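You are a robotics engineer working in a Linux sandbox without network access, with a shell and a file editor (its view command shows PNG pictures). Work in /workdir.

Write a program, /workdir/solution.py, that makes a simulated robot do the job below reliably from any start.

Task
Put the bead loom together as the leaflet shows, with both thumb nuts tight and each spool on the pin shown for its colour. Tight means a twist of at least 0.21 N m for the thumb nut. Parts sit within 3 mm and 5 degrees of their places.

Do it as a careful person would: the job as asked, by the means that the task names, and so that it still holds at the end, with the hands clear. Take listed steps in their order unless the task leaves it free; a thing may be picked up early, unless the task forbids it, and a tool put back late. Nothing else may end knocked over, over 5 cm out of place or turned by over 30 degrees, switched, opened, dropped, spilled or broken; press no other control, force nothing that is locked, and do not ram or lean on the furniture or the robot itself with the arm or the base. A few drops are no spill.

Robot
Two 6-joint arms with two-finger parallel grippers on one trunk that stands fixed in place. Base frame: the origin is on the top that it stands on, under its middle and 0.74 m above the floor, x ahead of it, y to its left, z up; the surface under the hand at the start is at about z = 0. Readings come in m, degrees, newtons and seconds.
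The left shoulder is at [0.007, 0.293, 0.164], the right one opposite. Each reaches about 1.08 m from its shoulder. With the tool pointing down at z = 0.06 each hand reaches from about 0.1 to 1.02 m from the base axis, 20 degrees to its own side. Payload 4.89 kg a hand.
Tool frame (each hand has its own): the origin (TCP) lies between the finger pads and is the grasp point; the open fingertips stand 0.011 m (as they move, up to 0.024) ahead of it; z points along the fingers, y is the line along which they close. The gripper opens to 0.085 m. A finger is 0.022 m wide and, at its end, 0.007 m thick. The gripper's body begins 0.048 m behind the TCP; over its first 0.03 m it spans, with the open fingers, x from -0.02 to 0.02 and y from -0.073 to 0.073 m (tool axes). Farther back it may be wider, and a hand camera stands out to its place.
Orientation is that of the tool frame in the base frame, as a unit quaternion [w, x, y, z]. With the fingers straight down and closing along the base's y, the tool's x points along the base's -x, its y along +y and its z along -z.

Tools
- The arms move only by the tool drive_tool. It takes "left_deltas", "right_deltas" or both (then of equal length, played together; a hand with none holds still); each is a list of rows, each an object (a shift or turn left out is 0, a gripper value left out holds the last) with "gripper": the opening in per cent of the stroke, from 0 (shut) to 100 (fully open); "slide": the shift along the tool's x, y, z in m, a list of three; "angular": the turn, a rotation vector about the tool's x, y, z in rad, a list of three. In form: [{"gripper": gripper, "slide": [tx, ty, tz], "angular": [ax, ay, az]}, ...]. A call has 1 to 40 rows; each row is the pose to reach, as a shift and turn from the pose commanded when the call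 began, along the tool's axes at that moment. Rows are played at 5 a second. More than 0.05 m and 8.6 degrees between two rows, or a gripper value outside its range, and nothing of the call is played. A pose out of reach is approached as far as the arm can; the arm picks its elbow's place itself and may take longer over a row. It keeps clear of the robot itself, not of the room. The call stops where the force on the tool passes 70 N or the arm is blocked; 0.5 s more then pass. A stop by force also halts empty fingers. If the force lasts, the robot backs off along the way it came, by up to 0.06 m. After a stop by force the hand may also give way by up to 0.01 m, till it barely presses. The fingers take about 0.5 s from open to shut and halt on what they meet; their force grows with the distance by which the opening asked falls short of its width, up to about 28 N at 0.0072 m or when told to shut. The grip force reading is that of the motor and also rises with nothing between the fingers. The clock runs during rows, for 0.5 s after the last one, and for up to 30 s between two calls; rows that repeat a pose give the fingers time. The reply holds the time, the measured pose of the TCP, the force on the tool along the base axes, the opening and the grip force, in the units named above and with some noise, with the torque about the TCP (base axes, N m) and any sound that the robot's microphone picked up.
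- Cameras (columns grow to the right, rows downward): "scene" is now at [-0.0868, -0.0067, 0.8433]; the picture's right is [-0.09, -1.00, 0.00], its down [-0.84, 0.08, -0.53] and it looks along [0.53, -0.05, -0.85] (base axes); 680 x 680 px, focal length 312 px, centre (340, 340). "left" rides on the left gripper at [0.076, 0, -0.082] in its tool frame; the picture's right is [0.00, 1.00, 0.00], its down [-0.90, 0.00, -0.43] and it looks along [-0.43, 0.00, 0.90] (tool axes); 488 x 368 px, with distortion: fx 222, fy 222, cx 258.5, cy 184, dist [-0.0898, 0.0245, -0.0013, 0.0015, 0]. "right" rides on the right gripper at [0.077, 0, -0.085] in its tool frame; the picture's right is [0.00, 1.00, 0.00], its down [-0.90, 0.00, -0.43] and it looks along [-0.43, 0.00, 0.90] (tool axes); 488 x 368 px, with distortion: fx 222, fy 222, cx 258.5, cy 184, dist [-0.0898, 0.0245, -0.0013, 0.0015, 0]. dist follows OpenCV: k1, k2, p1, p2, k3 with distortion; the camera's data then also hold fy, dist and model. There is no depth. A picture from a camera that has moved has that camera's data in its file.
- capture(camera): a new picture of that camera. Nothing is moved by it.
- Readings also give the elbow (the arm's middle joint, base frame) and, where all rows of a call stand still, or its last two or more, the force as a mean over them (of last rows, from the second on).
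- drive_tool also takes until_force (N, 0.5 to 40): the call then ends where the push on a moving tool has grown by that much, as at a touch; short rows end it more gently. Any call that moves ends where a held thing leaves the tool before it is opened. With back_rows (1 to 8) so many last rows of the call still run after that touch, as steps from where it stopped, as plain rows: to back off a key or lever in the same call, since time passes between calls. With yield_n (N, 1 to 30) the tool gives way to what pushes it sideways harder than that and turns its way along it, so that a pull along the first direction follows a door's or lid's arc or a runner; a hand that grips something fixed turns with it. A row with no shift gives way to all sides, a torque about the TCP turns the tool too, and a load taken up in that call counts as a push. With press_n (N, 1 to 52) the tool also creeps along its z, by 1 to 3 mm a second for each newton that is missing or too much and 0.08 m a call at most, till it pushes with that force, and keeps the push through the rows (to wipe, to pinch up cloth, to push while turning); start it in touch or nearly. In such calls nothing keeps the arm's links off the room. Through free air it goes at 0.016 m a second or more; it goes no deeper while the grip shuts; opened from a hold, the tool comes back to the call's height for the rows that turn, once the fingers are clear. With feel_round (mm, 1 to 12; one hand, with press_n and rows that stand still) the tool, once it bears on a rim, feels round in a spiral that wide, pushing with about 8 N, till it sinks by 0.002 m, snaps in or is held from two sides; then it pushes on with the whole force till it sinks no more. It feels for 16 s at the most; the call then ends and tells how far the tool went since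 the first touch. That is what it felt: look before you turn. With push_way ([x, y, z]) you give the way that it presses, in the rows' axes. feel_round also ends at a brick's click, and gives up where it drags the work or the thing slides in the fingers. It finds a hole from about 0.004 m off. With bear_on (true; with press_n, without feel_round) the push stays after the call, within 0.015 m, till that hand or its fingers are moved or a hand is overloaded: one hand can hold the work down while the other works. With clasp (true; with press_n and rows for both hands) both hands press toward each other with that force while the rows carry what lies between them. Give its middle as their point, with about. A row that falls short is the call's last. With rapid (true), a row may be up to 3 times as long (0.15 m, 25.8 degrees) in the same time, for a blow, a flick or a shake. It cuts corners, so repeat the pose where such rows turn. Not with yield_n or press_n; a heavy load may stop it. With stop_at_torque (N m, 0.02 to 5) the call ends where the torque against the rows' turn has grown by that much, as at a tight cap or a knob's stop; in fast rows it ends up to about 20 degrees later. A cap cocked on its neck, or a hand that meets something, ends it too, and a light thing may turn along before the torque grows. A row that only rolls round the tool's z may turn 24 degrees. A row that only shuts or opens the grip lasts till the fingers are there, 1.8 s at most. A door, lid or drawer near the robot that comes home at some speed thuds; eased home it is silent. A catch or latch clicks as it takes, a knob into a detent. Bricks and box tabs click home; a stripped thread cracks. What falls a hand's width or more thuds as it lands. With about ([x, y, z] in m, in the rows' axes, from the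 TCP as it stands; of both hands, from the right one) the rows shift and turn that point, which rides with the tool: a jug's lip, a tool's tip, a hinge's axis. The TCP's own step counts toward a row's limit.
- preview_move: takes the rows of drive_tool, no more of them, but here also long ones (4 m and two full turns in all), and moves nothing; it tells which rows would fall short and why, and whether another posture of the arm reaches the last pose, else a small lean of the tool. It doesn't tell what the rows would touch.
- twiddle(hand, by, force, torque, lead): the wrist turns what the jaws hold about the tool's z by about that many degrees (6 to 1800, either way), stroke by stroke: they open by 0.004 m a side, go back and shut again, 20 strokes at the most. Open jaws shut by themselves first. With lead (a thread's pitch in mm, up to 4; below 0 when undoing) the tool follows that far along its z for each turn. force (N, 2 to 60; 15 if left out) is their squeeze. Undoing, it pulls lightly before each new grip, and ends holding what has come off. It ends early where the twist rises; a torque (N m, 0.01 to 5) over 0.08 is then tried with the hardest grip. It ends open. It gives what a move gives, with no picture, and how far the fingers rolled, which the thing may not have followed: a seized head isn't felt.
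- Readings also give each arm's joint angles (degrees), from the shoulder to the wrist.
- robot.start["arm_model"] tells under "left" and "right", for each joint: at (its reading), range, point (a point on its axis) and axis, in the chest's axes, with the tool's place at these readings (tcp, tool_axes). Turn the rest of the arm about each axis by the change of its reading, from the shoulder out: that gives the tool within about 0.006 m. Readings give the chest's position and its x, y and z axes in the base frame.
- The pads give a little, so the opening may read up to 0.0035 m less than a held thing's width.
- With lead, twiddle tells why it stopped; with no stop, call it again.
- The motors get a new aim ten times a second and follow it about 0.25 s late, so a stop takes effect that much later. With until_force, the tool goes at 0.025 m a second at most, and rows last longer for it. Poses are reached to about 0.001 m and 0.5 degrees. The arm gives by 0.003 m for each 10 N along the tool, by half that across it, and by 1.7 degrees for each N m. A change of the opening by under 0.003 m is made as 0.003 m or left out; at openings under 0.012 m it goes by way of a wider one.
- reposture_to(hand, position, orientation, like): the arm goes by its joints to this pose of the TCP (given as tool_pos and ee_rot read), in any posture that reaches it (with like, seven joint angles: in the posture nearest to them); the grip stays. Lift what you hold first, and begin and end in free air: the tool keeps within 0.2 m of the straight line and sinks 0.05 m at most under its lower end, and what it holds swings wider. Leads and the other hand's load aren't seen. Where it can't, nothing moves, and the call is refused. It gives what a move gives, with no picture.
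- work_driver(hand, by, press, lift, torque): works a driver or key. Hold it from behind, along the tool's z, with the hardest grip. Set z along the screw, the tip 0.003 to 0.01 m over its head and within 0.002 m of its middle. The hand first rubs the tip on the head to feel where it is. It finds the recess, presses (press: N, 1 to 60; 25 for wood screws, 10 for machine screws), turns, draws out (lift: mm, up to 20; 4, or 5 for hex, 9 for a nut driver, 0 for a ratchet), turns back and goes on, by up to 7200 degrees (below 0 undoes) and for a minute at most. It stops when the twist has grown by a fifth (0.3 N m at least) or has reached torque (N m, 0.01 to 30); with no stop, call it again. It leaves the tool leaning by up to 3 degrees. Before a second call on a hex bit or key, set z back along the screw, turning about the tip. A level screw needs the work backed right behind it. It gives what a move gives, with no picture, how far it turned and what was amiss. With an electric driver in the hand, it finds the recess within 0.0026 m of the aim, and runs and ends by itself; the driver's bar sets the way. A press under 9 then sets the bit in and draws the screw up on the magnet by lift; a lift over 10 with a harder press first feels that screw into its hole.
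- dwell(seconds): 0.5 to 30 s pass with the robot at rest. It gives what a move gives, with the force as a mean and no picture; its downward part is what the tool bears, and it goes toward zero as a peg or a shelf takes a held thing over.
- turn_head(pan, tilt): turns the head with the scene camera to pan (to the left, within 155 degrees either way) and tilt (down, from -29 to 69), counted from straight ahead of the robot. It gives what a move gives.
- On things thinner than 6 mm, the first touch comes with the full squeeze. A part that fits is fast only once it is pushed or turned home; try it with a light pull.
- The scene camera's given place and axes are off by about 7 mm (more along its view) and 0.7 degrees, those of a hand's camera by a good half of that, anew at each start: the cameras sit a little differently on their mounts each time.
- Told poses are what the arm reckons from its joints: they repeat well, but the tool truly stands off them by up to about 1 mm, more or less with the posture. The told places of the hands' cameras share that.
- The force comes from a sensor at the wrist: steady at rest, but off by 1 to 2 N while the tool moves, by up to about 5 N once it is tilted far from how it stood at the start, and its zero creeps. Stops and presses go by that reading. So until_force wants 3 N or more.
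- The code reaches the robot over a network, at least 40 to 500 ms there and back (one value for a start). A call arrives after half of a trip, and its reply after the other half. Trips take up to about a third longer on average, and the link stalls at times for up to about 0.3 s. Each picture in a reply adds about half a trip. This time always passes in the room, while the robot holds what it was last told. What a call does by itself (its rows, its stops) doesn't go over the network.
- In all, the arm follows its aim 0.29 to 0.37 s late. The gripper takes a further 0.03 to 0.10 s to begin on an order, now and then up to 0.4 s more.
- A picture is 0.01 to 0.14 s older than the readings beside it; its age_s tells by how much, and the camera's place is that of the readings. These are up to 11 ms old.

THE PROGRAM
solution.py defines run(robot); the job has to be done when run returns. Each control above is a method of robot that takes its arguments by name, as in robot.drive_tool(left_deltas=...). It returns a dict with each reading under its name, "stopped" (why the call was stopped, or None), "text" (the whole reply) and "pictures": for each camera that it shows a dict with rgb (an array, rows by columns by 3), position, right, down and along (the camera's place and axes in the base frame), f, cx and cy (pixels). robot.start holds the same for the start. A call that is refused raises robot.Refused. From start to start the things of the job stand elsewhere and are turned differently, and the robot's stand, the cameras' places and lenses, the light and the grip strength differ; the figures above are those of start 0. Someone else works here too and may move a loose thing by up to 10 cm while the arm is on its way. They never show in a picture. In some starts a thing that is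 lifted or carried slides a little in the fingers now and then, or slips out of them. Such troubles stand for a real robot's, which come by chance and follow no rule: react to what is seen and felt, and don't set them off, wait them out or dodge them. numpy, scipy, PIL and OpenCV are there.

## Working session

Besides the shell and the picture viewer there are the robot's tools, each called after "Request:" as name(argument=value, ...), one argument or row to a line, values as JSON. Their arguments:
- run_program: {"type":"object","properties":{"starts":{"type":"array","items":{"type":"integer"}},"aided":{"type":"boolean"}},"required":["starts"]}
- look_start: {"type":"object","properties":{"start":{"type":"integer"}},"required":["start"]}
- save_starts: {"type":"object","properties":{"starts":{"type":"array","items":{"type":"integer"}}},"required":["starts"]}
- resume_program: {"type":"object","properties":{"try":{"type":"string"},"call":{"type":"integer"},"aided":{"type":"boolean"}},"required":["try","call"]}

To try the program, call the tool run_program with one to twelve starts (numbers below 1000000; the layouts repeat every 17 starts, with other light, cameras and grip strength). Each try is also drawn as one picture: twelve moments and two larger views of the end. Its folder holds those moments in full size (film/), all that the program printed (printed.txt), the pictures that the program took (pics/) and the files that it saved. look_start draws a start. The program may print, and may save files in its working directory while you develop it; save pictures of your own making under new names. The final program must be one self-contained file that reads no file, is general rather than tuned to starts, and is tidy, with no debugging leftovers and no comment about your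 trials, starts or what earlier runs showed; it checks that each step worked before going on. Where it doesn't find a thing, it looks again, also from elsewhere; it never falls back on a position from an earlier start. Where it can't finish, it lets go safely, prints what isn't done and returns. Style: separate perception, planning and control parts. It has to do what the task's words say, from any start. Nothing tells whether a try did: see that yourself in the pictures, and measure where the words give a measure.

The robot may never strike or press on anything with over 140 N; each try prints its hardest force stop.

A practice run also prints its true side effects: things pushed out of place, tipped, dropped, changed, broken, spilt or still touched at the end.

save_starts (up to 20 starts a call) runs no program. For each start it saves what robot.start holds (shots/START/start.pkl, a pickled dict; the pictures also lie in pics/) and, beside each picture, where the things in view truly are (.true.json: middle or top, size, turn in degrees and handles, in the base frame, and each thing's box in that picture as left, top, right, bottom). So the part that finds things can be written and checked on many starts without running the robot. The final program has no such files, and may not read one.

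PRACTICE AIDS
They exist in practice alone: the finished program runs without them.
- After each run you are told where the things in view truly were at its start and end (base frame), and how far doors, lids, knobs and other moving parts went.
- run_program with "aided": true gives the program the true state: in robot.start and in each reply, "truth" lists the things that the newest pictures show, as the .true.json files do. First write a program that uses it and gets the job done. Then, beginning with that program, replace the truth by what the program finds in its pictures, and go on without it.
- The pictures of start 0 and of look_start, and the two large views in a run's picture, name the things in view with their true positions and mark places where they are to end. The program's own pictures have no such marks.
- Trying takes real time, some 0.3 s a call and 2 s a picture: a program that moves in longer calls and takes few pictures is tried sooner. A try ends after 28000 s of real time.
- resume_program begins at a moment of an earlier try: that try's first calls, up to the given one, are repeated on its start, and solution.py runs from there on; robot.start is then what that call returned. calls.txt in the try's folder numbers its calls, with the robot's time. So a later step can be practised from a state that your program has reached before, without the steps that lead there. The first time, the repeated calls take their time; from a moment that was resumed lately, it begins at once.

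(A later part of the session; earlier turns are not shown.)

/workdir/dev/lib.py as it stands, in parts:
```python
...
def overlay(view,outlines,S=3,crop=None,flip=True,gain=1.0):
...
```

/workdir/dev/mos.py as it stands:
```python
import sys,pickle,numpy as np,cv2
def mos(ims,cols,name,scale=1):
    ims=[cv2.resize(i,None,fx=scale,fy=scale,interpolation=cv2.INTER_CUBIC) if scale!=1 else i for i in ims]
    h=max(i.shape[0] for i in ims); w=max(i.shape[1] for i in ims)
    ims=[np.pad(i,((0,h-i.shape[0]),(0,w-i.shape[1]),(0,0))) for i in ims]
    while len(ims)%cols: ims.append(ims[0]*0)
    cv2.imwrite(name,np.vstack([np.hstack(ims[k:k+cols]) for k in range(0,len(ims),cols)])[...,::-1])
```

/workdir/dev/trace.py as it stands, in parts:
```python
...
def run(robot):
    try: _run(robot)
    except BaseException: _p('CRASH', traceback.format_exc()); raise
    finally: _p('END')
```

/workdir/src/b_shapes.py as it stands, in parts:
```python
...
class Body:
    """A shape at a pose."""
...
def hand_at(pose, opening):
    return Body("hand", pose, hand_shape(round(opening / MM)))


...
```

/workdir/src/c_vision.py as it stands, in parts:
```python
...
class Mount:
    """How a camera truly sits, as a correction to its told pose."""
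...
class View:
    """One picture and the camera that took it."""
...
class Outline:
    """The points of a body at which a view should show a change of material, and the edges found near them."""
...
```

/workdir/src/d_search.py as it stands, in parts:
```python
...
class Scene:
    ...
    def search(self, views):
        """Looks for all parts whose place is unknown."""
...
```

Request:
run_program(
  starts=[1,5,8,0],
  aided=true,
)

```text
start 1: the program crashed; ended at 258 s after 199 calls; force stops 0; side effects: loom frame is still touched; picture: runs/010_start1/film.png
truly, at the start (base frame, m): loom bed middle [0.222, -0.025, 0.024], turned -82.0 degrees; end frame middle [0.335, 0.222, 0.044], turned 0.0 degrees; warp roller middle [0.335, 0.314, 0.021], turned -90.0 degrees; spring comb middle [0.335, 0.38, 0.025], turned -90.0 degrees; thread spool middle [0.243, 0.338, 0.027], turned -112.0 degrees; end frame middle [0.335, -0.292, 0.044], turned 0.0 degrees; warp roller middle [0.335, -0.384, 0.021], turned -90.0 degrees; spring comb middle [0.335, -0.45, 0.025], turned -90.0 degrees; thread spool middle [0.25, -0.321, 0.027], turned -50.0 degrees; bead dish middle [0.229, -0.422, 0.019], turned -90.0 degrees; thumb nut middle [0.251, 0.201, 0.017], turned 166.0 degrees; thumb nut middle [0.202, -0.264, 0.017], turned 121.0 degrees; leaflet middle [0.525, -0.035, 0.133], turned -90.0 degrees; parts board middle [0.295, -0.36, 0.009], turned -90.0 degrees; parts board middle [0.295, 0.29, 0.009], turned -90.0 degrees
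truly, at the end (base frame, m): loom bed middle [0.222, -0.025, 0.024], turned -82.0 degrees; end frame middle [0.335, 0.222, 0.044], turned 0.0 degrees; warp roller middle [0.335, 0.314, 0.021], turned -90.0 degrees; spring comb middle [0.335, 0.38, 0.025], turned -90.0 degrees; thread spool middle [0.243, 0.338, 0.027], turned -112.0 degrees; end frame middle [0.237, -0.136, 0.075], turned -83.0 degrees; warp roller middle [0.335, -0.384, 0.021], turned -90.0 degrees; spring comb middle [0.335, -0.45, 0.025], turned -90.0 degrees; thread spool middle [0.25, -0.321, 0.027], turned -50.0 degrees; bead dish middle [0.229, -0.422, 0.019], turned -90.0 degrees; thumb nut middle [0.251, 0.201, 0.017], turned 166.0 degrees; thumb nut middle [0.202, -0.264, 0.017], turned 121.0 degrees; parts board middle [0.295, -0.36, 0.009], turned -90.0 degrees; parts board middle [0.295, 0.29, 0.009], turned -90.0 degrees; leaflet middle [0.525, -0.035, 0.133], turned -90.0 degrees
Traceback (most recent call last):
  File "solution.py", line 1740, in assemble
    self.fill(max(open_seats, key=lambda seat: self.active.outward * self.first_place(seat)[1]))
    ~~~~~~~~~^^^^^^^^^^^^^^^^^^^^^^^^^^^^^^^^^^^^^^^^^^^^^^^^^^^^^^^^^^^^^^^^^^^^^^^^^^^^^^^^^^^
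  File "solution.py", line 1852, in g
    _p('##', name, *[x.name for x in a if isinstance(x, Seat)]); return f(self, *a, **k)
                                                                        ~^^^^^^^^^^^^^^^
  File "solution.py", line 1706, in fill
    self.fetch(seat)
    ~~~~~~~~~~^^^^^^
  File "solution.py", line 1696, in fetch
    part = self.put(arm, transfer.put, depth, host)
  File "solution.py", line 1532, in put
    raise Mishap(f"the {arm.load.kind} does not go in", host and host.middle)
<run_path>.Mishap: the frame does not go in

During handling of the above exception, another exception occurred:

Traceback (most recent call last):
  File "solution.py", line 1860, in run
    try: _run(robot)
         ~~~~^^^^^^^
  File "solution.py", line 1766, in run
    job.assemble()
    ~~~~~~~~~~~~^^
  File "solution.py", line 1747, in assemble
    self.recover(mishap)
    ~~~~~~~~~~~~^^^^^^^^
  File "solution.py", line 1852, in g
    _p('##', name, *[x.name for x in a if isinstance(x, Seat)]); return f(self, *a, **k)
                                                                        ~^^^^^^^^^^^^^^^
  File "solution.py", line 1726, in recover
    self.empty_hand(self.active)
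    ~~~~~~~~~~~~~~~^^^^^^^^^^^^^
  File "solution.py", line 1718, in empty_hand
    self.lay_aside(arm)
    ~~~~~~~~~~~~~~^^^^^
  File "solution.py", line 1852, in g
    _p('##', name, *[x.name for x in a if isinstance(x, Seat)]); return f(self, *a, **k)
                                                                        ~^^^^^^^^^^^^^^^
  File "solution.py", line 1539, in lay_aside
    hold = space.best_hold(held.moved(pose), grasp, HOVER, 25)
  File "solution.py", line 1142, in best_hold
    poses = body.pose @ np.array(SYMMETRIES[body.kind])
            ~~~~~~~~~~^~~~~~~~~~~~~~~~~~~~~~~~~~~~~~~~~
ValueError: matmul: Input operand 0 does not have enough dimensions (has 0, gufunc core with signature (n?,k),(k,m?)->(n?,m?) requires 1)

start 5: the program crashed; ended at 387 s after 222 calls; force stops 0; side effects: loom frame is still touched; picture: runs/010_start5/film.png
truly, at the start (base frame, m): loom bed middle [0.33, -0.045, 0.024], turned -86.0 degrees; end frame middle [0.445, 0.226, 0.044], turned 56.0 degrees; warp roller middle [0.342, 0.302, 0.021], turned -12.0 degrees; spring comb middle [0.435, 0.38, 0.025], turned -90.0 degrees; thread spool middle [0.476, 0.115, 0.018], turned -26.0 degrees; end frame middle [0.435, -0.292, 0.044], turned 0.0 degrees; warp roller middle [0.435, -0.384, 0.021], turned -90.0 degrees; spring comb middle [0.435, -0.45, 0.025], turned -90.0 degrees; thread spool middle [0.347, -0.356, 0.027], turned 86.0 degrees; bead dish middle [0.329, -0.422, 0.019], turned -90.0 degrees; thumb nut middle [0.342, 0.201, 0.017], turned 135.0 degrees; thumb nut middle [0.306, -0.279, 0.017], turned 86.0 degrees; leaflet middle [0.62, -0.035, 0.133], turned -90.0 degrees; parts board middle [0.395, 0.29, 0.009], turned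 -90.0 degrees; parts board middle [0.395, -0.36, 0.009], turned -90.0 degrees
truly, at the end (base frame, m): loom bed middle [0.33, -0.044, 0.024], turned -86.0 degrees; end frame middle [0.321, 0.067, 0.075], turned 94.0 degrees; warp roller middle [0.344, 0.302, 0.021], turned -12.0 degrees; spring comb middle [0.435, 0.38, 0.025], turned -90.0 degrees; thread spool middle [0.476, 0.115, 0.018], turned -26.0 degrees; end frame middle [0.339, -0.158, 0.053], turned -86.0 degrees; warp roller middle [0.435, -0.384, 0.021], turned -90.0 degrees; spring comb middle [0.435, -0.45, 0.025], turned -90.0 degrees; thread spool middle [0.347, -0.356, 0.027], turned 86.0 degrees; bead dish middle [0.329, -0.422, 0.019], turned -90.0 degrees; thumb nut middle [0.342, 0.201, 0.017], turned 135.0 degrees; thumb nut middle [0.306, -0.279, 0.017], turned 86.0 degrees; parts board middle [0.395, 0.29, 0.009], turned -90.0 degrees; leaflet middle [0.62, -0.035, 0.133], turned -90.0 degrees; parts board middle [0.395, -0.36, 0.009], turned -90.0 degrees
Traceback (most recent call last):
  File "solution.py", line 1740, in assemble
    self.fill(max(open_seats, key=lambda seat: self.active.outward * self.first_place(seat)[1]))
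    ~~~~~~~~~^^^^^^^^^^^^^^^^^^^^^^^^^^^^^^^^^^^^^^^^^^^^^^^^^^^^^^^^^^^^^^^^^^^^^^^^^^^^^^^^^^^
  File "solution.py", line 1852, in g
    _p('##', name, *[x.name for x in a if isinstance(x, Seat)]); return f(self, *a, **k)
                                                                        ~^^^^^^^^^^^^^^^
  File "solution.py", line 1706, in fill
    self.fetch(seat)
    ~~~~~~~~~~^^^^^^
  File "solution.py", line 1696, in fetch
    part = self.put(arm, transfer.put, depth, host)
  File "solution.py", line 1532, in put
    raise Mishap(f"the {arm.load.kind} does not go in", host and host.middle)
<run_path>.Mishap: the frame does not go in

During handling of the above exception, another exception occurred:

Traceback (most recent call last):
  File "solution.py", line 1860, in run
    try: _run(robot)
         ~~~~^^^^^^^
  File "solution.py", line 1766, in run
    job.assemble()
    ~~~~~~~~~~~~^^
  File "solution.py", line 1747, in assemble
    self.recover(mishap)
    ~~~~~~~~~~~~^^^^^^^^
  File "solution.py", line 1852, in g
    _p('##', name, *[x.name for x in a if isinstance(x, Seat)]); return f(self, *a, **k)
                                                                        ~^^^^^^^^^^^^^^^
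  File "solution.py", line 1726, in recover
    self.empty_hand(self.active)
    ~~~~~~~~~~~~~~~^^^^^^^^^^^^^
  File "solution.py", line 1718, in empty_hand
    self.lay_aside(arm)
    ~~~~~~~~~~~~~~^^^^^
  File "solution.py", line 1852, in g
    _p('##', name, *[x.name for x in a if isinstance(x, Seat)]); return f(self, *a, **k)
                                                                        ~^^^^^^^^^^^^^^^
  File "solution.py", line 1539, in lay_aside
    hold = space.best_hold(held.moved(pose), grasp, HOVER, 25)
  File "solution.py", line 1142, in best_hold
    poses = body.pose @ np.array(SYMMETRIES[body.kind])
            ~~~~~~~~~~^~~~~~~~~~~~~~~~~~~~~~~~~~~~~~~~~
ValueError: matmul: Input operand 0 does not have enough dimensions (has 0, gufunc core with signature (n?,k),(k,m?)->(n?,m?) requires 1)

start 8: the program crashed; ended at 6 s after 4 calls; force stops 0; side effects: none; picture: runs/010_start8/film.png
truly, at the start (base frame, m): loom bed middle [0.281, -0.074, 0.024], turned -89.0 degrees; end frame middle [0.383, 0.182, 0.044], turned 1.0 degrees; warp roller middle [0.273, 0.272, 0.02], turned 89.0 degrees; spring comb middle [0.38, 0.34, 0.025], turned -89.0 degrees; thread spool middle [0.308, 0.313, 0.027], turned 3.0 degrees; end frame middle [0.385, -0.342, 0.044], turned 0.0 degrees; warp roller middle [0.385, -0.434, 0.021], turned -90.0 degrees; spring comb middle [0.385, -0.5, 0.025], turned -90.0 degrees; thread spool middle [0.3, -0.403, 0.027], turned -101.0 degrees; bead dish middle [0.273, -0.46, 0.019], turned 76.0 degrees; thumb nut middle [0.42, 0.071, 0.008], turned 79.0 degrees; leaflet middle [0.574, -0.079, 0.133], turned -90.0 degrees; parts board middle [0.345, -0.41, 0.009], turned -90.0 degrees; parts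 board middle [0.341, 0.249, 0.009], turned -89.0 degrees
truly, at the end (base frame, m): loom bed middle [0.281, -0.074, 0.024], turned -89.0 degrees; end frame middle [0.383, 0.182, 0.044], turned 1.0 degrees; warp roller middle [0.273, 0.272, 0.02], turned 89.0 degrees; spring comb middle [0.38, 0.34, 0.025], turned -89.0 degrees; thread spool middle [0.308, 0.313, 0.027], turned 3.0 degrees; end frame middle [0.385, -0.342, 0.044], turned 0.0 degrees; warp roller middle [0.385, -0.434, 0.021], turned -90.0 degrees; spring comb middle [0.385, -0.5, 0.025], turned -90.0 degrees; thread spool middle [0.3, -0.403, 0.027], turned -101.0 degrees; bead dish middle [0.273, -0.46, 0.019], turned 76.0 degrees; thumb nut middle [0.42, 0.071, 0.008], turned 79.0 degrees; parts board middle [0.341, 0.249, 0.009], turned -89.0 degrees; club t-shirt middle [0.292, 0.689, 0.04], its own corners (two of the hem, then the upper outer ends) [[0.28, 0.725, 0.006], [0.266, 0.701, 0.006], [0.31, 0.617, 0.005], [0.226, 0.792, 0.005]], the middle of its top edge [0.319, 0.746, 0.008], 19% lying open; parts board middle [0.345, -0.41, 0.009], turned -90.0 degrees; washing basket middle [0.175, 0.69, 0.03], turned -90.0 degrees
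Traceback (most recent call last):
  File "solution.py", line 1860, in run
    try: _run(robot)
         ~~~~^^^^^^^
  File "solution.py", line 1765, in run
    job.get_bearings()
    ~~~~~~~~~~~~~~~~^^
  File "solution.py", line 1659, in get_bearings
    scene = Scene(views, [arm.mount for arm in self.arms])
  File "solution.py", line 908, in __init__
    self.boards, self.leaflet, self.parts, self.rails = find_boards(surveys), find_leaflet(surveys), [], []
                                                                              ~~~~~~~~~~~~^^^^^^^^^
  File "solution.py", line 755, in find_leaflet
    scores = (total / count) @ (2, 1, 1)
             ~~~~~~~~~~~~~~~~^~~~~~~~~~~
TypeError: unsupported operand type(s) for @: 'float' and 'tuple'

start 0: the program crashed; ended at 7 s after 4 calls; force stops 0; side effects: none; picture: runs/010_start0/film.png
truly, at the start (base frame, m): loom bed middle [0.289, -0.037, 0.024], turned -97.0 degrees; end frame middle [0.349, 0.228, 0.044], turned 87.0 degrees; warp roller middle [0.214, 0.333, 0.02], turned 92.0 degrees; spring comb middle [0.335, 0.38, 0.025], turned -90.0 degrees; thread spool middle [0.224, 0.284, 0.027], turned -96.0 degrees; end frame middle [0.335, -0.292, 0.044], turned 0.0 degrees; warp roller middle [0.335, -0.384, 0.021], turned -90.0 degrees; spring comb middle [0.335, -0.45, 0.025], turned -90.0 degrees; thumb nut middle [0.223, 0.205, 0.017], turned 90.0 degrees; thumb nut middle [0.255, -0.29, 0.017], turned 90.0 degrees; leaflet middle [0.52, -0.035, 0.133], turned -90.0 degrees; parts board middle [0.295, -0.36, 0.009], turned -90.0 degrees; leaflet middle [0.519, -0.365, 0.813], turned -90.0 degrees
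truly, at the end (base frame, m): loom bed middle [0.289, -0.037, 0.024], turned -97.0 degrees; end frame middle [0.349, 0.228, 0.044], turned 87.0 degrees; warp roller middle [0.214, 0.333, 0.02], turned 92.0 degrees; spring comb middle [0.335, 0.38, 0.025], turned -90.0 degrees; thread spool middle [0.224, 0.284, 0.027], turned -96.0 degrees; end frame middle [0.335, -0.292, 0.044], turned 0.0 degrees; warp roller middle [0.335, -0.384, 0.021], turned -90.0 degrees; spring comb middle [0.335, -0.45, 0.025], turned -90.0 degrees; thread spool middle [0.223, -0.335, 0.027], turned -90.0 degrees; bead dish middle [0.213, -0.393, 0.019], turned -166.0 degrees; thumb nut middle [0.223, 0.205, 0.017], turned 90.0 degrees; thumb nut middle [0.255, -0.29, 0.017], turned 90.0 degrees; parts board middle [0.295, 0.29, 0.009], turned -90.0 degrees; parts board middle [0.295, -0.36, 0.009], turned -90.0 degrees; club t-shirt middle [0.241, 0.739, 0.04], its own corners (two of the hem, then the upper outer ends) [[0.23, 0.775, 0.006], [0.216, 0.751, 0.006], [0.26, 0.667, 0.005], [0.176, 0.842, 0.005]], the middle of its top edge [0.269, 0.796, 0.008], 19% lying open
Traceback (most recent call last):
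  File "solution.py", line 1860, in run
    try: _run(robot)
         ~~~~^^^^^^^
  File "solution.py", line 1765, in run
    job.get_bearings()
    ~~~~~~~~~~~~~~~~^^
  File "solution.py", line 1659, in get_bearings
    scene = Scene(views, [arm.mount for arm in self.arms])
  File "solution.py", line 908, in __init__
    self.boards, self.leaflet, self.parts, self.rails = find_boards(surveys), find_leaflet(surveys), [], []
                                                                              ~~~~~~~~~~~~^^^^^^^^^
  File "solution.py", line 755, in find_leaflet
    scores = (total / count) @ (2, 1, 1)
             ~~~~~~~~~~~~~~~~^~~~~~~~~~~
TypeError: unsupported operand type(s) for @: 'float' and 'tuple'
```

```bash
cd /workdir; sed -i "s/except BaseException: _p('CRASH', traceback.format_exc()); raise/except Exception as e: _p('CRASH', traceback.format_exc()); print('CRASH', repr(e)[:100])/" dev/trace.py; head -12 runs/010_start8/trace.txt | cut -c1-200; grep -v "play . [0-9]* {'rapid" runs/010_start1/trace.txt | head -60 | cut -c1-210
```

```text
  1     1       play l 3 {} (389.3,-38.7,291.6 y180.0 t0.0) e [-0.7  0.  -0.2] F [ 0.3 -0.1 -0.2] Tz -0.03 op 85.3 
  2     2       play r 2 {} (177.2,-660.9,296.8 y180.0 t0.0) e [0. 0. 0.] F [ 0.  -0.1  0.4] Tz 0.00 op 85.3 
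  2     2 ## survey
  2     2 MISHAP the right arm finds no way
  2     2 MISHAP the right arm finds no way
  2     2 MISHAP the right arm finds no way
  2     2 MISHAP the right arm finds no way
  2     2 MISHAP the right arm finds no way
  2     2 MISHAP the right arm finds no way
  4     6       play l 11 {'rapid': True} (359.8,379.3,279.1 y180.0 t0.1) e [-0.2 -0.7 -0.9] F [0.1 0.  0.1] Tz -0.02 op 85.3 
  4     6 MISHAP the right arm finds no way
  4     6 MISHAP the right arm finds no way
  1     1       play l 3 {} (390.1,32.1,289.9 y-179.9 t0.1) e [ 0.1  0.5 -0.1] F [ 0.3 -0.2 -0.3] Tz -0.01 op 85.3 
  2     3       play r 3 {} (389.4,-456.9,345.8 y180.0 t0.1) e [-0.6 -0.2  0.1] F [ 0.3 -0.2  0.6] Tz 0.00 op 85.3 
  2     3 ## survey
 39    39    find frame (335.6,221.9,8.8 y-0.3 t0.1) (0.869699232631361, 1966)
 39    39    find frame (335.3,-292.8,9.1 y0.1 t0.1) (0.8749982054980211, 1862)
 39    39    find red (250.2,-321.6,27.4 y-0.0 t0.0) (0.940437456256659, 493)
 39    39    find blue (243.6,338.3,27.0 y0.0 t0.0) (0.9486921211200602, 425)
 39    39    find dish (228.4,-423.0,9.2 y-0.0 t0.0) (0.9953523339301281, 449)
 39    39    find roller (335.5,-385.4,20.5 y-89.8 t0.0) (0.7249002319693334, 459)
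 39    39    find roller (335.9,314.0,20.3 y89.9 t0.0) (0.6825469503598288, 550)
 39    39    find comb (335.4,-452.1,9.0 y89.0 t0.0) (0.7152625861359456, 638)
 39    39    find comb (335.8,380.0,8.8 y90.4 t0.0) (0.6620089870146363, 662)
 39    39    find nut (202.2,-264.6,9.4 y0.0 t0.0) (0.9249056595704549, 339)
 39    39    find nut (251.7,200.9,9.0 y0.0 t0.0) (0.8672752445111576, 412)
 39    39 ## fill right end frame
 39    39   plan frame (335.3,-292.8,9.1 y0.1 t0.1) -> (238.0,-139.6,18.1 y-82.3 t0.1) cost 0.2 g0.0 take (342.2,-330.8,76.6 y-179.9 t0.1) put (201.2,-151.5,85.6 y97.7 t0.1) op 28/28 0.0s
 42    69    settle frame 0.70 292 [0.14 0.91 0.10|0.0 -0.0 -0.3] (335.4,-291.9,9.2 y-0.2 t0.1) TRUE-est [-0.3 -0.1 -0.8] yaw 0.0 tilt 0
 43    71       play r 2 {} (341.7,-329.9,113.9 y180.0 t0.3) e [-0.68 -0.36  0.37] F [-0.1 -0.3  0. ] Tz 0.01 op 27.9 
 44    73       play r 10 {'until_force': 5} (342.7,-329.8,76.7 y179.5 t0.6) e [-0.14 -0.17  0.41] F [ 0.1 -0.3  0.8] Tz 0.01 op 27.9 
 45    74       grip 0 -> 11.9 F [0.4 0.7 1.5] 32.6
 46    76       play r 4 {} (341.9,-329.6,101.2 y179.5 t0.5) e [-0.94  0.03 -0.09] F [ 0.8  0.3 -1.5] Tz -0.01 op 11.9 
 48    80       play r 17 {} (200.7,-152.7,119.1 y97.5 t0.8) e [-0.61 -0.62  0.35] F [ 0.3 -0.3 -0.9] Tz 0.00 op 11.9 
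 49    80    sight frame ['0.78/236', '0.47/162'] load [1.04 -0.07 0.17|-0.1 0.3 0.3] host [-2.96 0.51 -0.22|-0.0 0.0 -0.2] TRUE-est [-0.5  1.3 -1.3] yaw -82.0 tilt 0
 50    82       play r 3 {} (200.5,-147.1,107.6 y97.5 t0.2) e [-0.93 -0.21  0.63] F [ 0.3 -0.2 -0.6] Tz 0.02 op 11.6 
 51    83       play r 2 {} (201.4,-147.5,106.7 y97.1 t0.1) e [-0.34 -0.21 -0.01] F [ 0.5 -0.2 -1. ] Tz 0.02 op 11.6 
 52    85       play r 2 {} (201.3,-147.5,107.7 y97.1 t0.5) e [ 0.15 -0.2   0.36] F [ 0.3 -0.1 -0.9] Tz 0.01 op 11.6 
 53    85    sight frame ['0.74/233', '0.50/161'] load [0.37 0.48 -0.05|0.2 0.0 0.2] host [0.02 0.23 -0.18|-0.0 0.0 -0.1] TRUE-est [-0.7  1.9 -0.9] yaw -83.0 tilt 0
 54    86       play r 2 {} (200.1,-147.4,106.3 y97.1 t0.5) e [-0.32 -0.6   0.33] F [ 0.3 -0.5 -0.7] Tz 0.01 op 11.6 
 55    87       play r 2 {} (200.6,-147.2,106.4 y97.1 t0.4) e [-0.3  -0.79  0.4 ] F [ 0.  -0.2 -0.6] Tz 0.00 op 11.6 
 56    88       play r 2 {} (200.8,-146.7,106.3 y96.6 t0.4) e [-0.07 -0.49  0.36] F [ 0.7  0.3 -0.9] Tz -0.01 op 11.6 
 57    90       play r 20 {'until_force': 4} (201.1,-146.3,104.3 y96.6 t0.4) e [ 0.25 -0.06  0.08] F [0.5 0.1 0.7] Tz 0.00 op 11.6 stopped in row 4 (right hand): the force on the tool changed by as much as was 
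 58    91       play r 2 {} (200.4,-146.7,108.1 y96.6 t0.4) e [-0.45 -0.46 -0.15] F [ 0.6  0.1 -1.2] Tz 0.00 op 11.6 
 59    92       play r 2 {} (200.5,-146.6,107.8 y97.2 t0.2) e [-0.52 -0.06  0.32] F [ 0.1 -0.1 -0.9] Tz 0.01 op 11.6 
 60    94       play r 2 {} (200.7,-147.5,107.1 y96.6 t0.5) e [-0.39 -0.56  0.09] F [ 0.3  0.1 -0.3] Tz 0.01 op 11.6 
 61    95       play r 2 {} (200.6,-147.5,107.3 y97.2 t0.4) e [-0.35 -1.05  0.05] F [ 0.5  0.4 -0.9] Tz -0.01 op 11.6 
 62    95    sight frame ['0.75/232', '0.51/157'] load [-0.34 -0.25 -0.04|-0.0 0.2 -0.0] host [-0.00 0.09 -0.21|-0.0 0.0 -0.2] TRUE-est [-0.5  2.  -1. ] yaw -83.0 tilt 1
 63    96       play r 2 {} (200.4,-146.0,105.7 y96.6 t0.3) e [-0.49 -0.05 -0.43] F [ 0.2 -0.3 -0.8] Tz 0.01 op 11.6 
 64    98       play r 2 {} (200.3,-146.8,106.5 y96.6 t0.3) e [-0.73  0.14 -0.11] F [ 0.2 -0.1 -0.8] Tz 0.01 op 11.6 
 65    99       play r 2 {} (200.3,-146.8,106.2 y97.2 t0.2) e [-0.96  0.34 -0.09] F [-0.4 -0.4 -0.8] Tz 0.01 op 11.6 
 66   100       play r 20 {'until_force': 4} (200.6,-146.9,104.3 y97.2 t0.2) e [-0.68  0.25 -0.07] F [-0.4  0.1 -0.2] Tz 0.02 op 11.6 stopped in row 4 (right hand): the force on the tool changed by as much as w
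 67   101       play r 2 {} (200.7,-146.9,107.9 y97.2 t0.2) e [-0.58  0.25 -0.35] F [ 0.3  0.2 -1. ] Tz -0.01 op 11.6 
 68   102       play r 2 {} (200.8,-146.8,107.6 y96.6 t0.5) e [-0.31  0.46  0.07] F [ 0.1  0.1 -0.8] Tz 0.00 op 11.6 
 69   104       play r 2 {} (200.8,-147.8,107.1 y96.6 t0.2) e [-0.05 -0.35 -0.01] F [ 0.   0.3 -1. ] Tz -0.01 op 11.6 
 70   105       play r 2 {} (200.4,-146.9,106.7 y97.2 t0.2) e [-0.18 -0.25 -0.49] F [ 0.1  0.  -0.5] Tz 0.00 op 11.6 
 71   106       play r 2 {} (201.3,-146.5,106.4 y96.7 t0.3) e [-0.21  0.15 -0.27] F [ 0.2 -0.1 -1. ] Tz 0.00 op 11.6 
 72   107       play r 2 {} (201.3,-146.5,106.4 y96.7 t0.2) e [-0.24  0.54 -0.05] F [ 0.3  0.  -1.1] Tz 0.00 op 11.6 
 73   108       play r 2 {} (201.6,-147.7,106.1 y96.7 t0.2) e [ 0.04 -0.26 -0.13] F [ 0.2 -0.1 -0.6] Tz 0.01 op 11.6 
 74   110       play r 20 {'until_force': 4} (202.0,-147.5,104.5 y96.7 t0.1) e [ 0.46 -0.12 -0.01] F [ 0.1 -0.3  0. ] Tz 0.01 op 11.6 stopped in row 4 (right hand): the force on the tool changed by as much as w
 75   111       play r 2 {} (201.4,-147.6,108.2 y96.7 t0.2) e [-0.14 -0.22  0.01] F [-0.2  0.4 -0.7] Tz -0.01 op 11.6 
 76   112       play r 2 {} (200.1,-146.9,106.9 y96.7 t0.2) e [-0.58 -0.12 -0.27] F [ 0.1 -0.2 -0.7] Tz 0.01 op 11.6 
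 77   113       play r 2 {} (201.2,-146.7,107.6 y97.2 t0.6) e [0.09 0.17 0.15] F [ 0.4  0.3 -0.3] Tz 0.00 op 11.6 
 78   114       play r 2 {} (199.9,-147.0,107.3 y96.6 t0.3) e [-0.54  0.17  0.27] F [-0.1  0.5 -0.2] Tz -0.01 op 11.6 
 79   116       play r 2 {} (199.9,-147.0,105.7 y96.6 t0.3) e [-0.38  0.27 -0.21] F [-0.3  0.2 -0.2] Tz 0.00 op 11.6 
 80   117       play r 2 {} (199.9,-147.2,106.7 y96.6 t0.3) e [-0.22  0.16  0.3 ] F [-0.3  0.  -0.4] Tz 0.00 op 11.6 
 81   118       play r 2 {} (199.8,-147.2,106.3 y97.2 t0.3) e [-0.16  0.06  0.42] F [ 0.1  0.2 -0.5] Tz 0.00 op 11.6 
 82   120       play r 20 {'until_force': 4} (199.7,-147.2,104.2 y97.2 t0.3) e [-0.26  0.05  0.05] F [0.5 0.  0.3] Tz 0.01 op 11.6 stopped in row 4 (right hand): the force on the tool changed by as much as was 
 83   121       play r 2 {} (199.5,-147.3,108.1 y97.2 t0.3) e [-0.46 -0.05 -0.03] F [ 0.  -0.4 -1.1] Tz -0.01 op 11.6 
 84   122       play r 2 {} (200.6,-146.7,107.3 y96.7 t0.6) e [-0.39  0.25  0.1 ] F [ 0.1  0.1 -0.9] Tz 0.00 op 11.6 
 85   123       play r 2 {} (200.8,-147.8,107.1 y96.6 t0.2) e [-0.13 -0.55  0.02] F [ 0.1  0.5 -0.7] Tz -0.01 op 11.6 
 86   124       play r 2 {} (200.3,-147.0,107.6 y96.6 t0.3) e [-0.36 -0.55  0.44] F [ 0.5  0.3 -0.9] Tz -0.01 op 11.6 
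```

```bash
cd /workdir; cat > dev/looks.py <<'EOF'
# usage: exec; L=load_looks(run); v,K,held=look_scene(L,n)
exec(open('/workdir/dev/lib.py').read())
def load_looks(run):
    d=glob.glob(f'/workdir/runs/{run}*')[0] if '_' in run else None
    L={l['n']:l for l in pickle.load(open(d+'/looks.pkl','rb'))}
    fs=sorted(f for f in glob.glob(d+'/pics/*.png') if not os.path.basename(f).startswith('000_'))
    fs=sorted(fs,key=lambda f:int(os.path.basename(f).split('_')[0]))
    for l,f in zip(L.values(),fs): l['file']=f
    return L
def look_scene(L,n):
    l=L[n]; m=Mount(); m.correction=l['mount']; pic=dict(l['pic'],rgb=cv2.imread(l['file'])[...,::-1])
    v=View(pic,m,[hand_at(l['tool'],l['opening'])]+[hand_at(T,.085) if k=='hand' else Body(k,T) for k,T in l['blockers']])
    K=[Body(k,T.copy()) for k,T in l['scene'] or []]
    held=l['load'] and Body(l['load'][0],l['tool']@l['load'][1])
    return v,K,held
def draw(v,bodies,K,S=2,crop=None,gain=1.0):
    os_=[Outline(v,b,K) for b in bodies]
    for o in os_: o.search(1.5)
    return overlay(v,os_,S=S,crop=crop,gain=gain)
def save(ims,cols=2,name='/tmp/a.png'):
    while len(ims)%cols: ims.append(0*ims[0])
    cv2.imwrite(name,np.vstack([np.hstack(ims[i:i+cols]) for i in range(0,len(ims),cols)])[...,::-1])
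EOF
cat > dev/see.py <<'EOF'
exec(open('/workdir/dev/looks.py').read())
# see.py run:n ...   draws believed scene before the fit
ims=[]; S=float(os.environ.get('S',1.5))
for a in sys.argv[1:]:
    run,n=a.split(':'); L=load_looks(run); v,K,held=look_scene(L,int(n)); K+= [held] if held else []
    im=draw(v,[b for b in K if b.kind not in('leaflet',)],K,S=S); cv2.putText(im,a,(5,15),0,.5,(255,255,0)); ims.append(im)
save(ims,int(os.environ.get('C',2)))
EOF
grep -h "sight\|settle\|##\|MISH" runs/010_start5/trace.txt | cut -c1-200; python3 dev/see.py 010_start1:42 010_start1:49 010_start1:53 010_start5:49
```

```text
  2     4 ## survey
 39    56 ## fill right end frame
 42    86    settle frame 0.63 382 [-0.30 0.97 0.08|0.0 -0.0 -0.1] (435.1,-291.2,8.6 y-0.2 t0.0) TRUE-est [-0.  -0.7 -0.2] yaw 0.0 tilt 0
 49   100    sight frame ['0.76/288', '0.44/163'] load [0.42 -0.58 0.28|-0.2 0.5 0.3] host [-0.79 0.79 -0.26|-0.0 0.0 -0.2] TRUE-est [ 0.2  0.7 -0.9] yaw -85.0 tilt 1
 53   106    sight frame ['0.76/297', '0.43/157'] load [0.17 -0.12 -0.33|0.0 0.1 0.1] host [-0.04 0.25 -0.23|-0.0 0.0 -0.1] TRUE-est [-0.7  0.6 -0.9] yaw -86.0 tilt 1
 60   120    settle frame 0.86 373 [-0.59 -0.06 -0.00|0.0 0.0 -0.3] (338.8,-158.2,18.7 y-86.3 t0.1) TRUE-est [ 0.1  0.2 -1.3] yaw -86.0 tilt 0
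 60   120 ## fill left end frame
 65   128    settle frame 0.72 293 [-0.30 0.88 0.05|0.0 -0.0 0.1] (443.6,226.3,8.3 y56.2 t0.0) TRUE-est [ 1.4 -0.3  0.1] yaw 56.0 tilt 0
 72   141    sight frame ['0.59/240', '0.55/152'] load [0.11 0.84 0.40|0.0 0.1 0.3] host [2.59 -1.42 0.23|-0.0 -0.0 0.7] TRUE-est [ 2.  -0.4 -0.7] yaw 94.0 tilt 1
 76   147    sight frame ['0.54/221', '0.54/153'] load [0.35 0.03 0.02|-0.1 0.1 0.2] host [-0.01 -0.09 0.11|-0.0 -0.0 -0.1] TRUE-est [ 1.9 -0.3  0.3] yaw 94.0 tilt 0
 85   161    sight frame ['0.57/239', '0.54/151'] load [0.31 -0.09 -0.32|-0.0 -0.2 0.0] host [0.04 0.09 -0.03|-0.0 -0.0 -0.0] TRUE-est [ 1.9 -0.7 -0.4] yaw 94.0 tilt 0
126   229    sight frame ['0.57/239', '0.55/152'] load [-0.25 -0.09 -0.02|-0.0 0.2 0.1] host [-0.09 -0.08 -0.05|-0.0 -0.0 -0.0] TRUE-est [ 1.2 -1.1  0.3] yaw 94.0 tilt 0
135   244    sight frame ['0.54/222', '0.58/153'] load [-0.03 0.02 0.24|-0.0 0.0 0.0] host [0.29 -0.50 -0.11|0.0 -0.0 -0.2] TRUE-est [ 1.7 -0.6 -0.3] yaw 94.0 tilt 1
176   310    sight frame ['0.53/221', '0.54/152'] load [0.03 -0.30 -0.16|-0.0 -0.1 -0.0] host [-0.01 0.48 -0.11|-0.0 -0.0 0.0] TRUE-est [ 1.  -0.7 -0.5] yaw 94.0 tilt 0
185   324    sight frame ['0.55/240', '0.60/153'] load [-0.16 0.16 0.06|0.0 0.2 -0.0] host [0.02 -0.10 -0.13|-0.0 -0.0 0.0] TRUE-est [ 1.6 -0.2 -0.6] yaw 94.0 tilt 0
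222   386 MISHAP the frame does not go in
222   386 ## recover
222   386 ## lay_aside
    _p('##', name, *[x.name for x in a if isinstance(x, Seat)]); return f(self, *a, **k)
    _p('##', name, *[x.name for x in a if isinstance(x, Seat)]); return f(self, *a, **k)
    _p('##', name, *[x.name for x in a if isinstance(x, Seat)]); return f(self, *a, **k)
```

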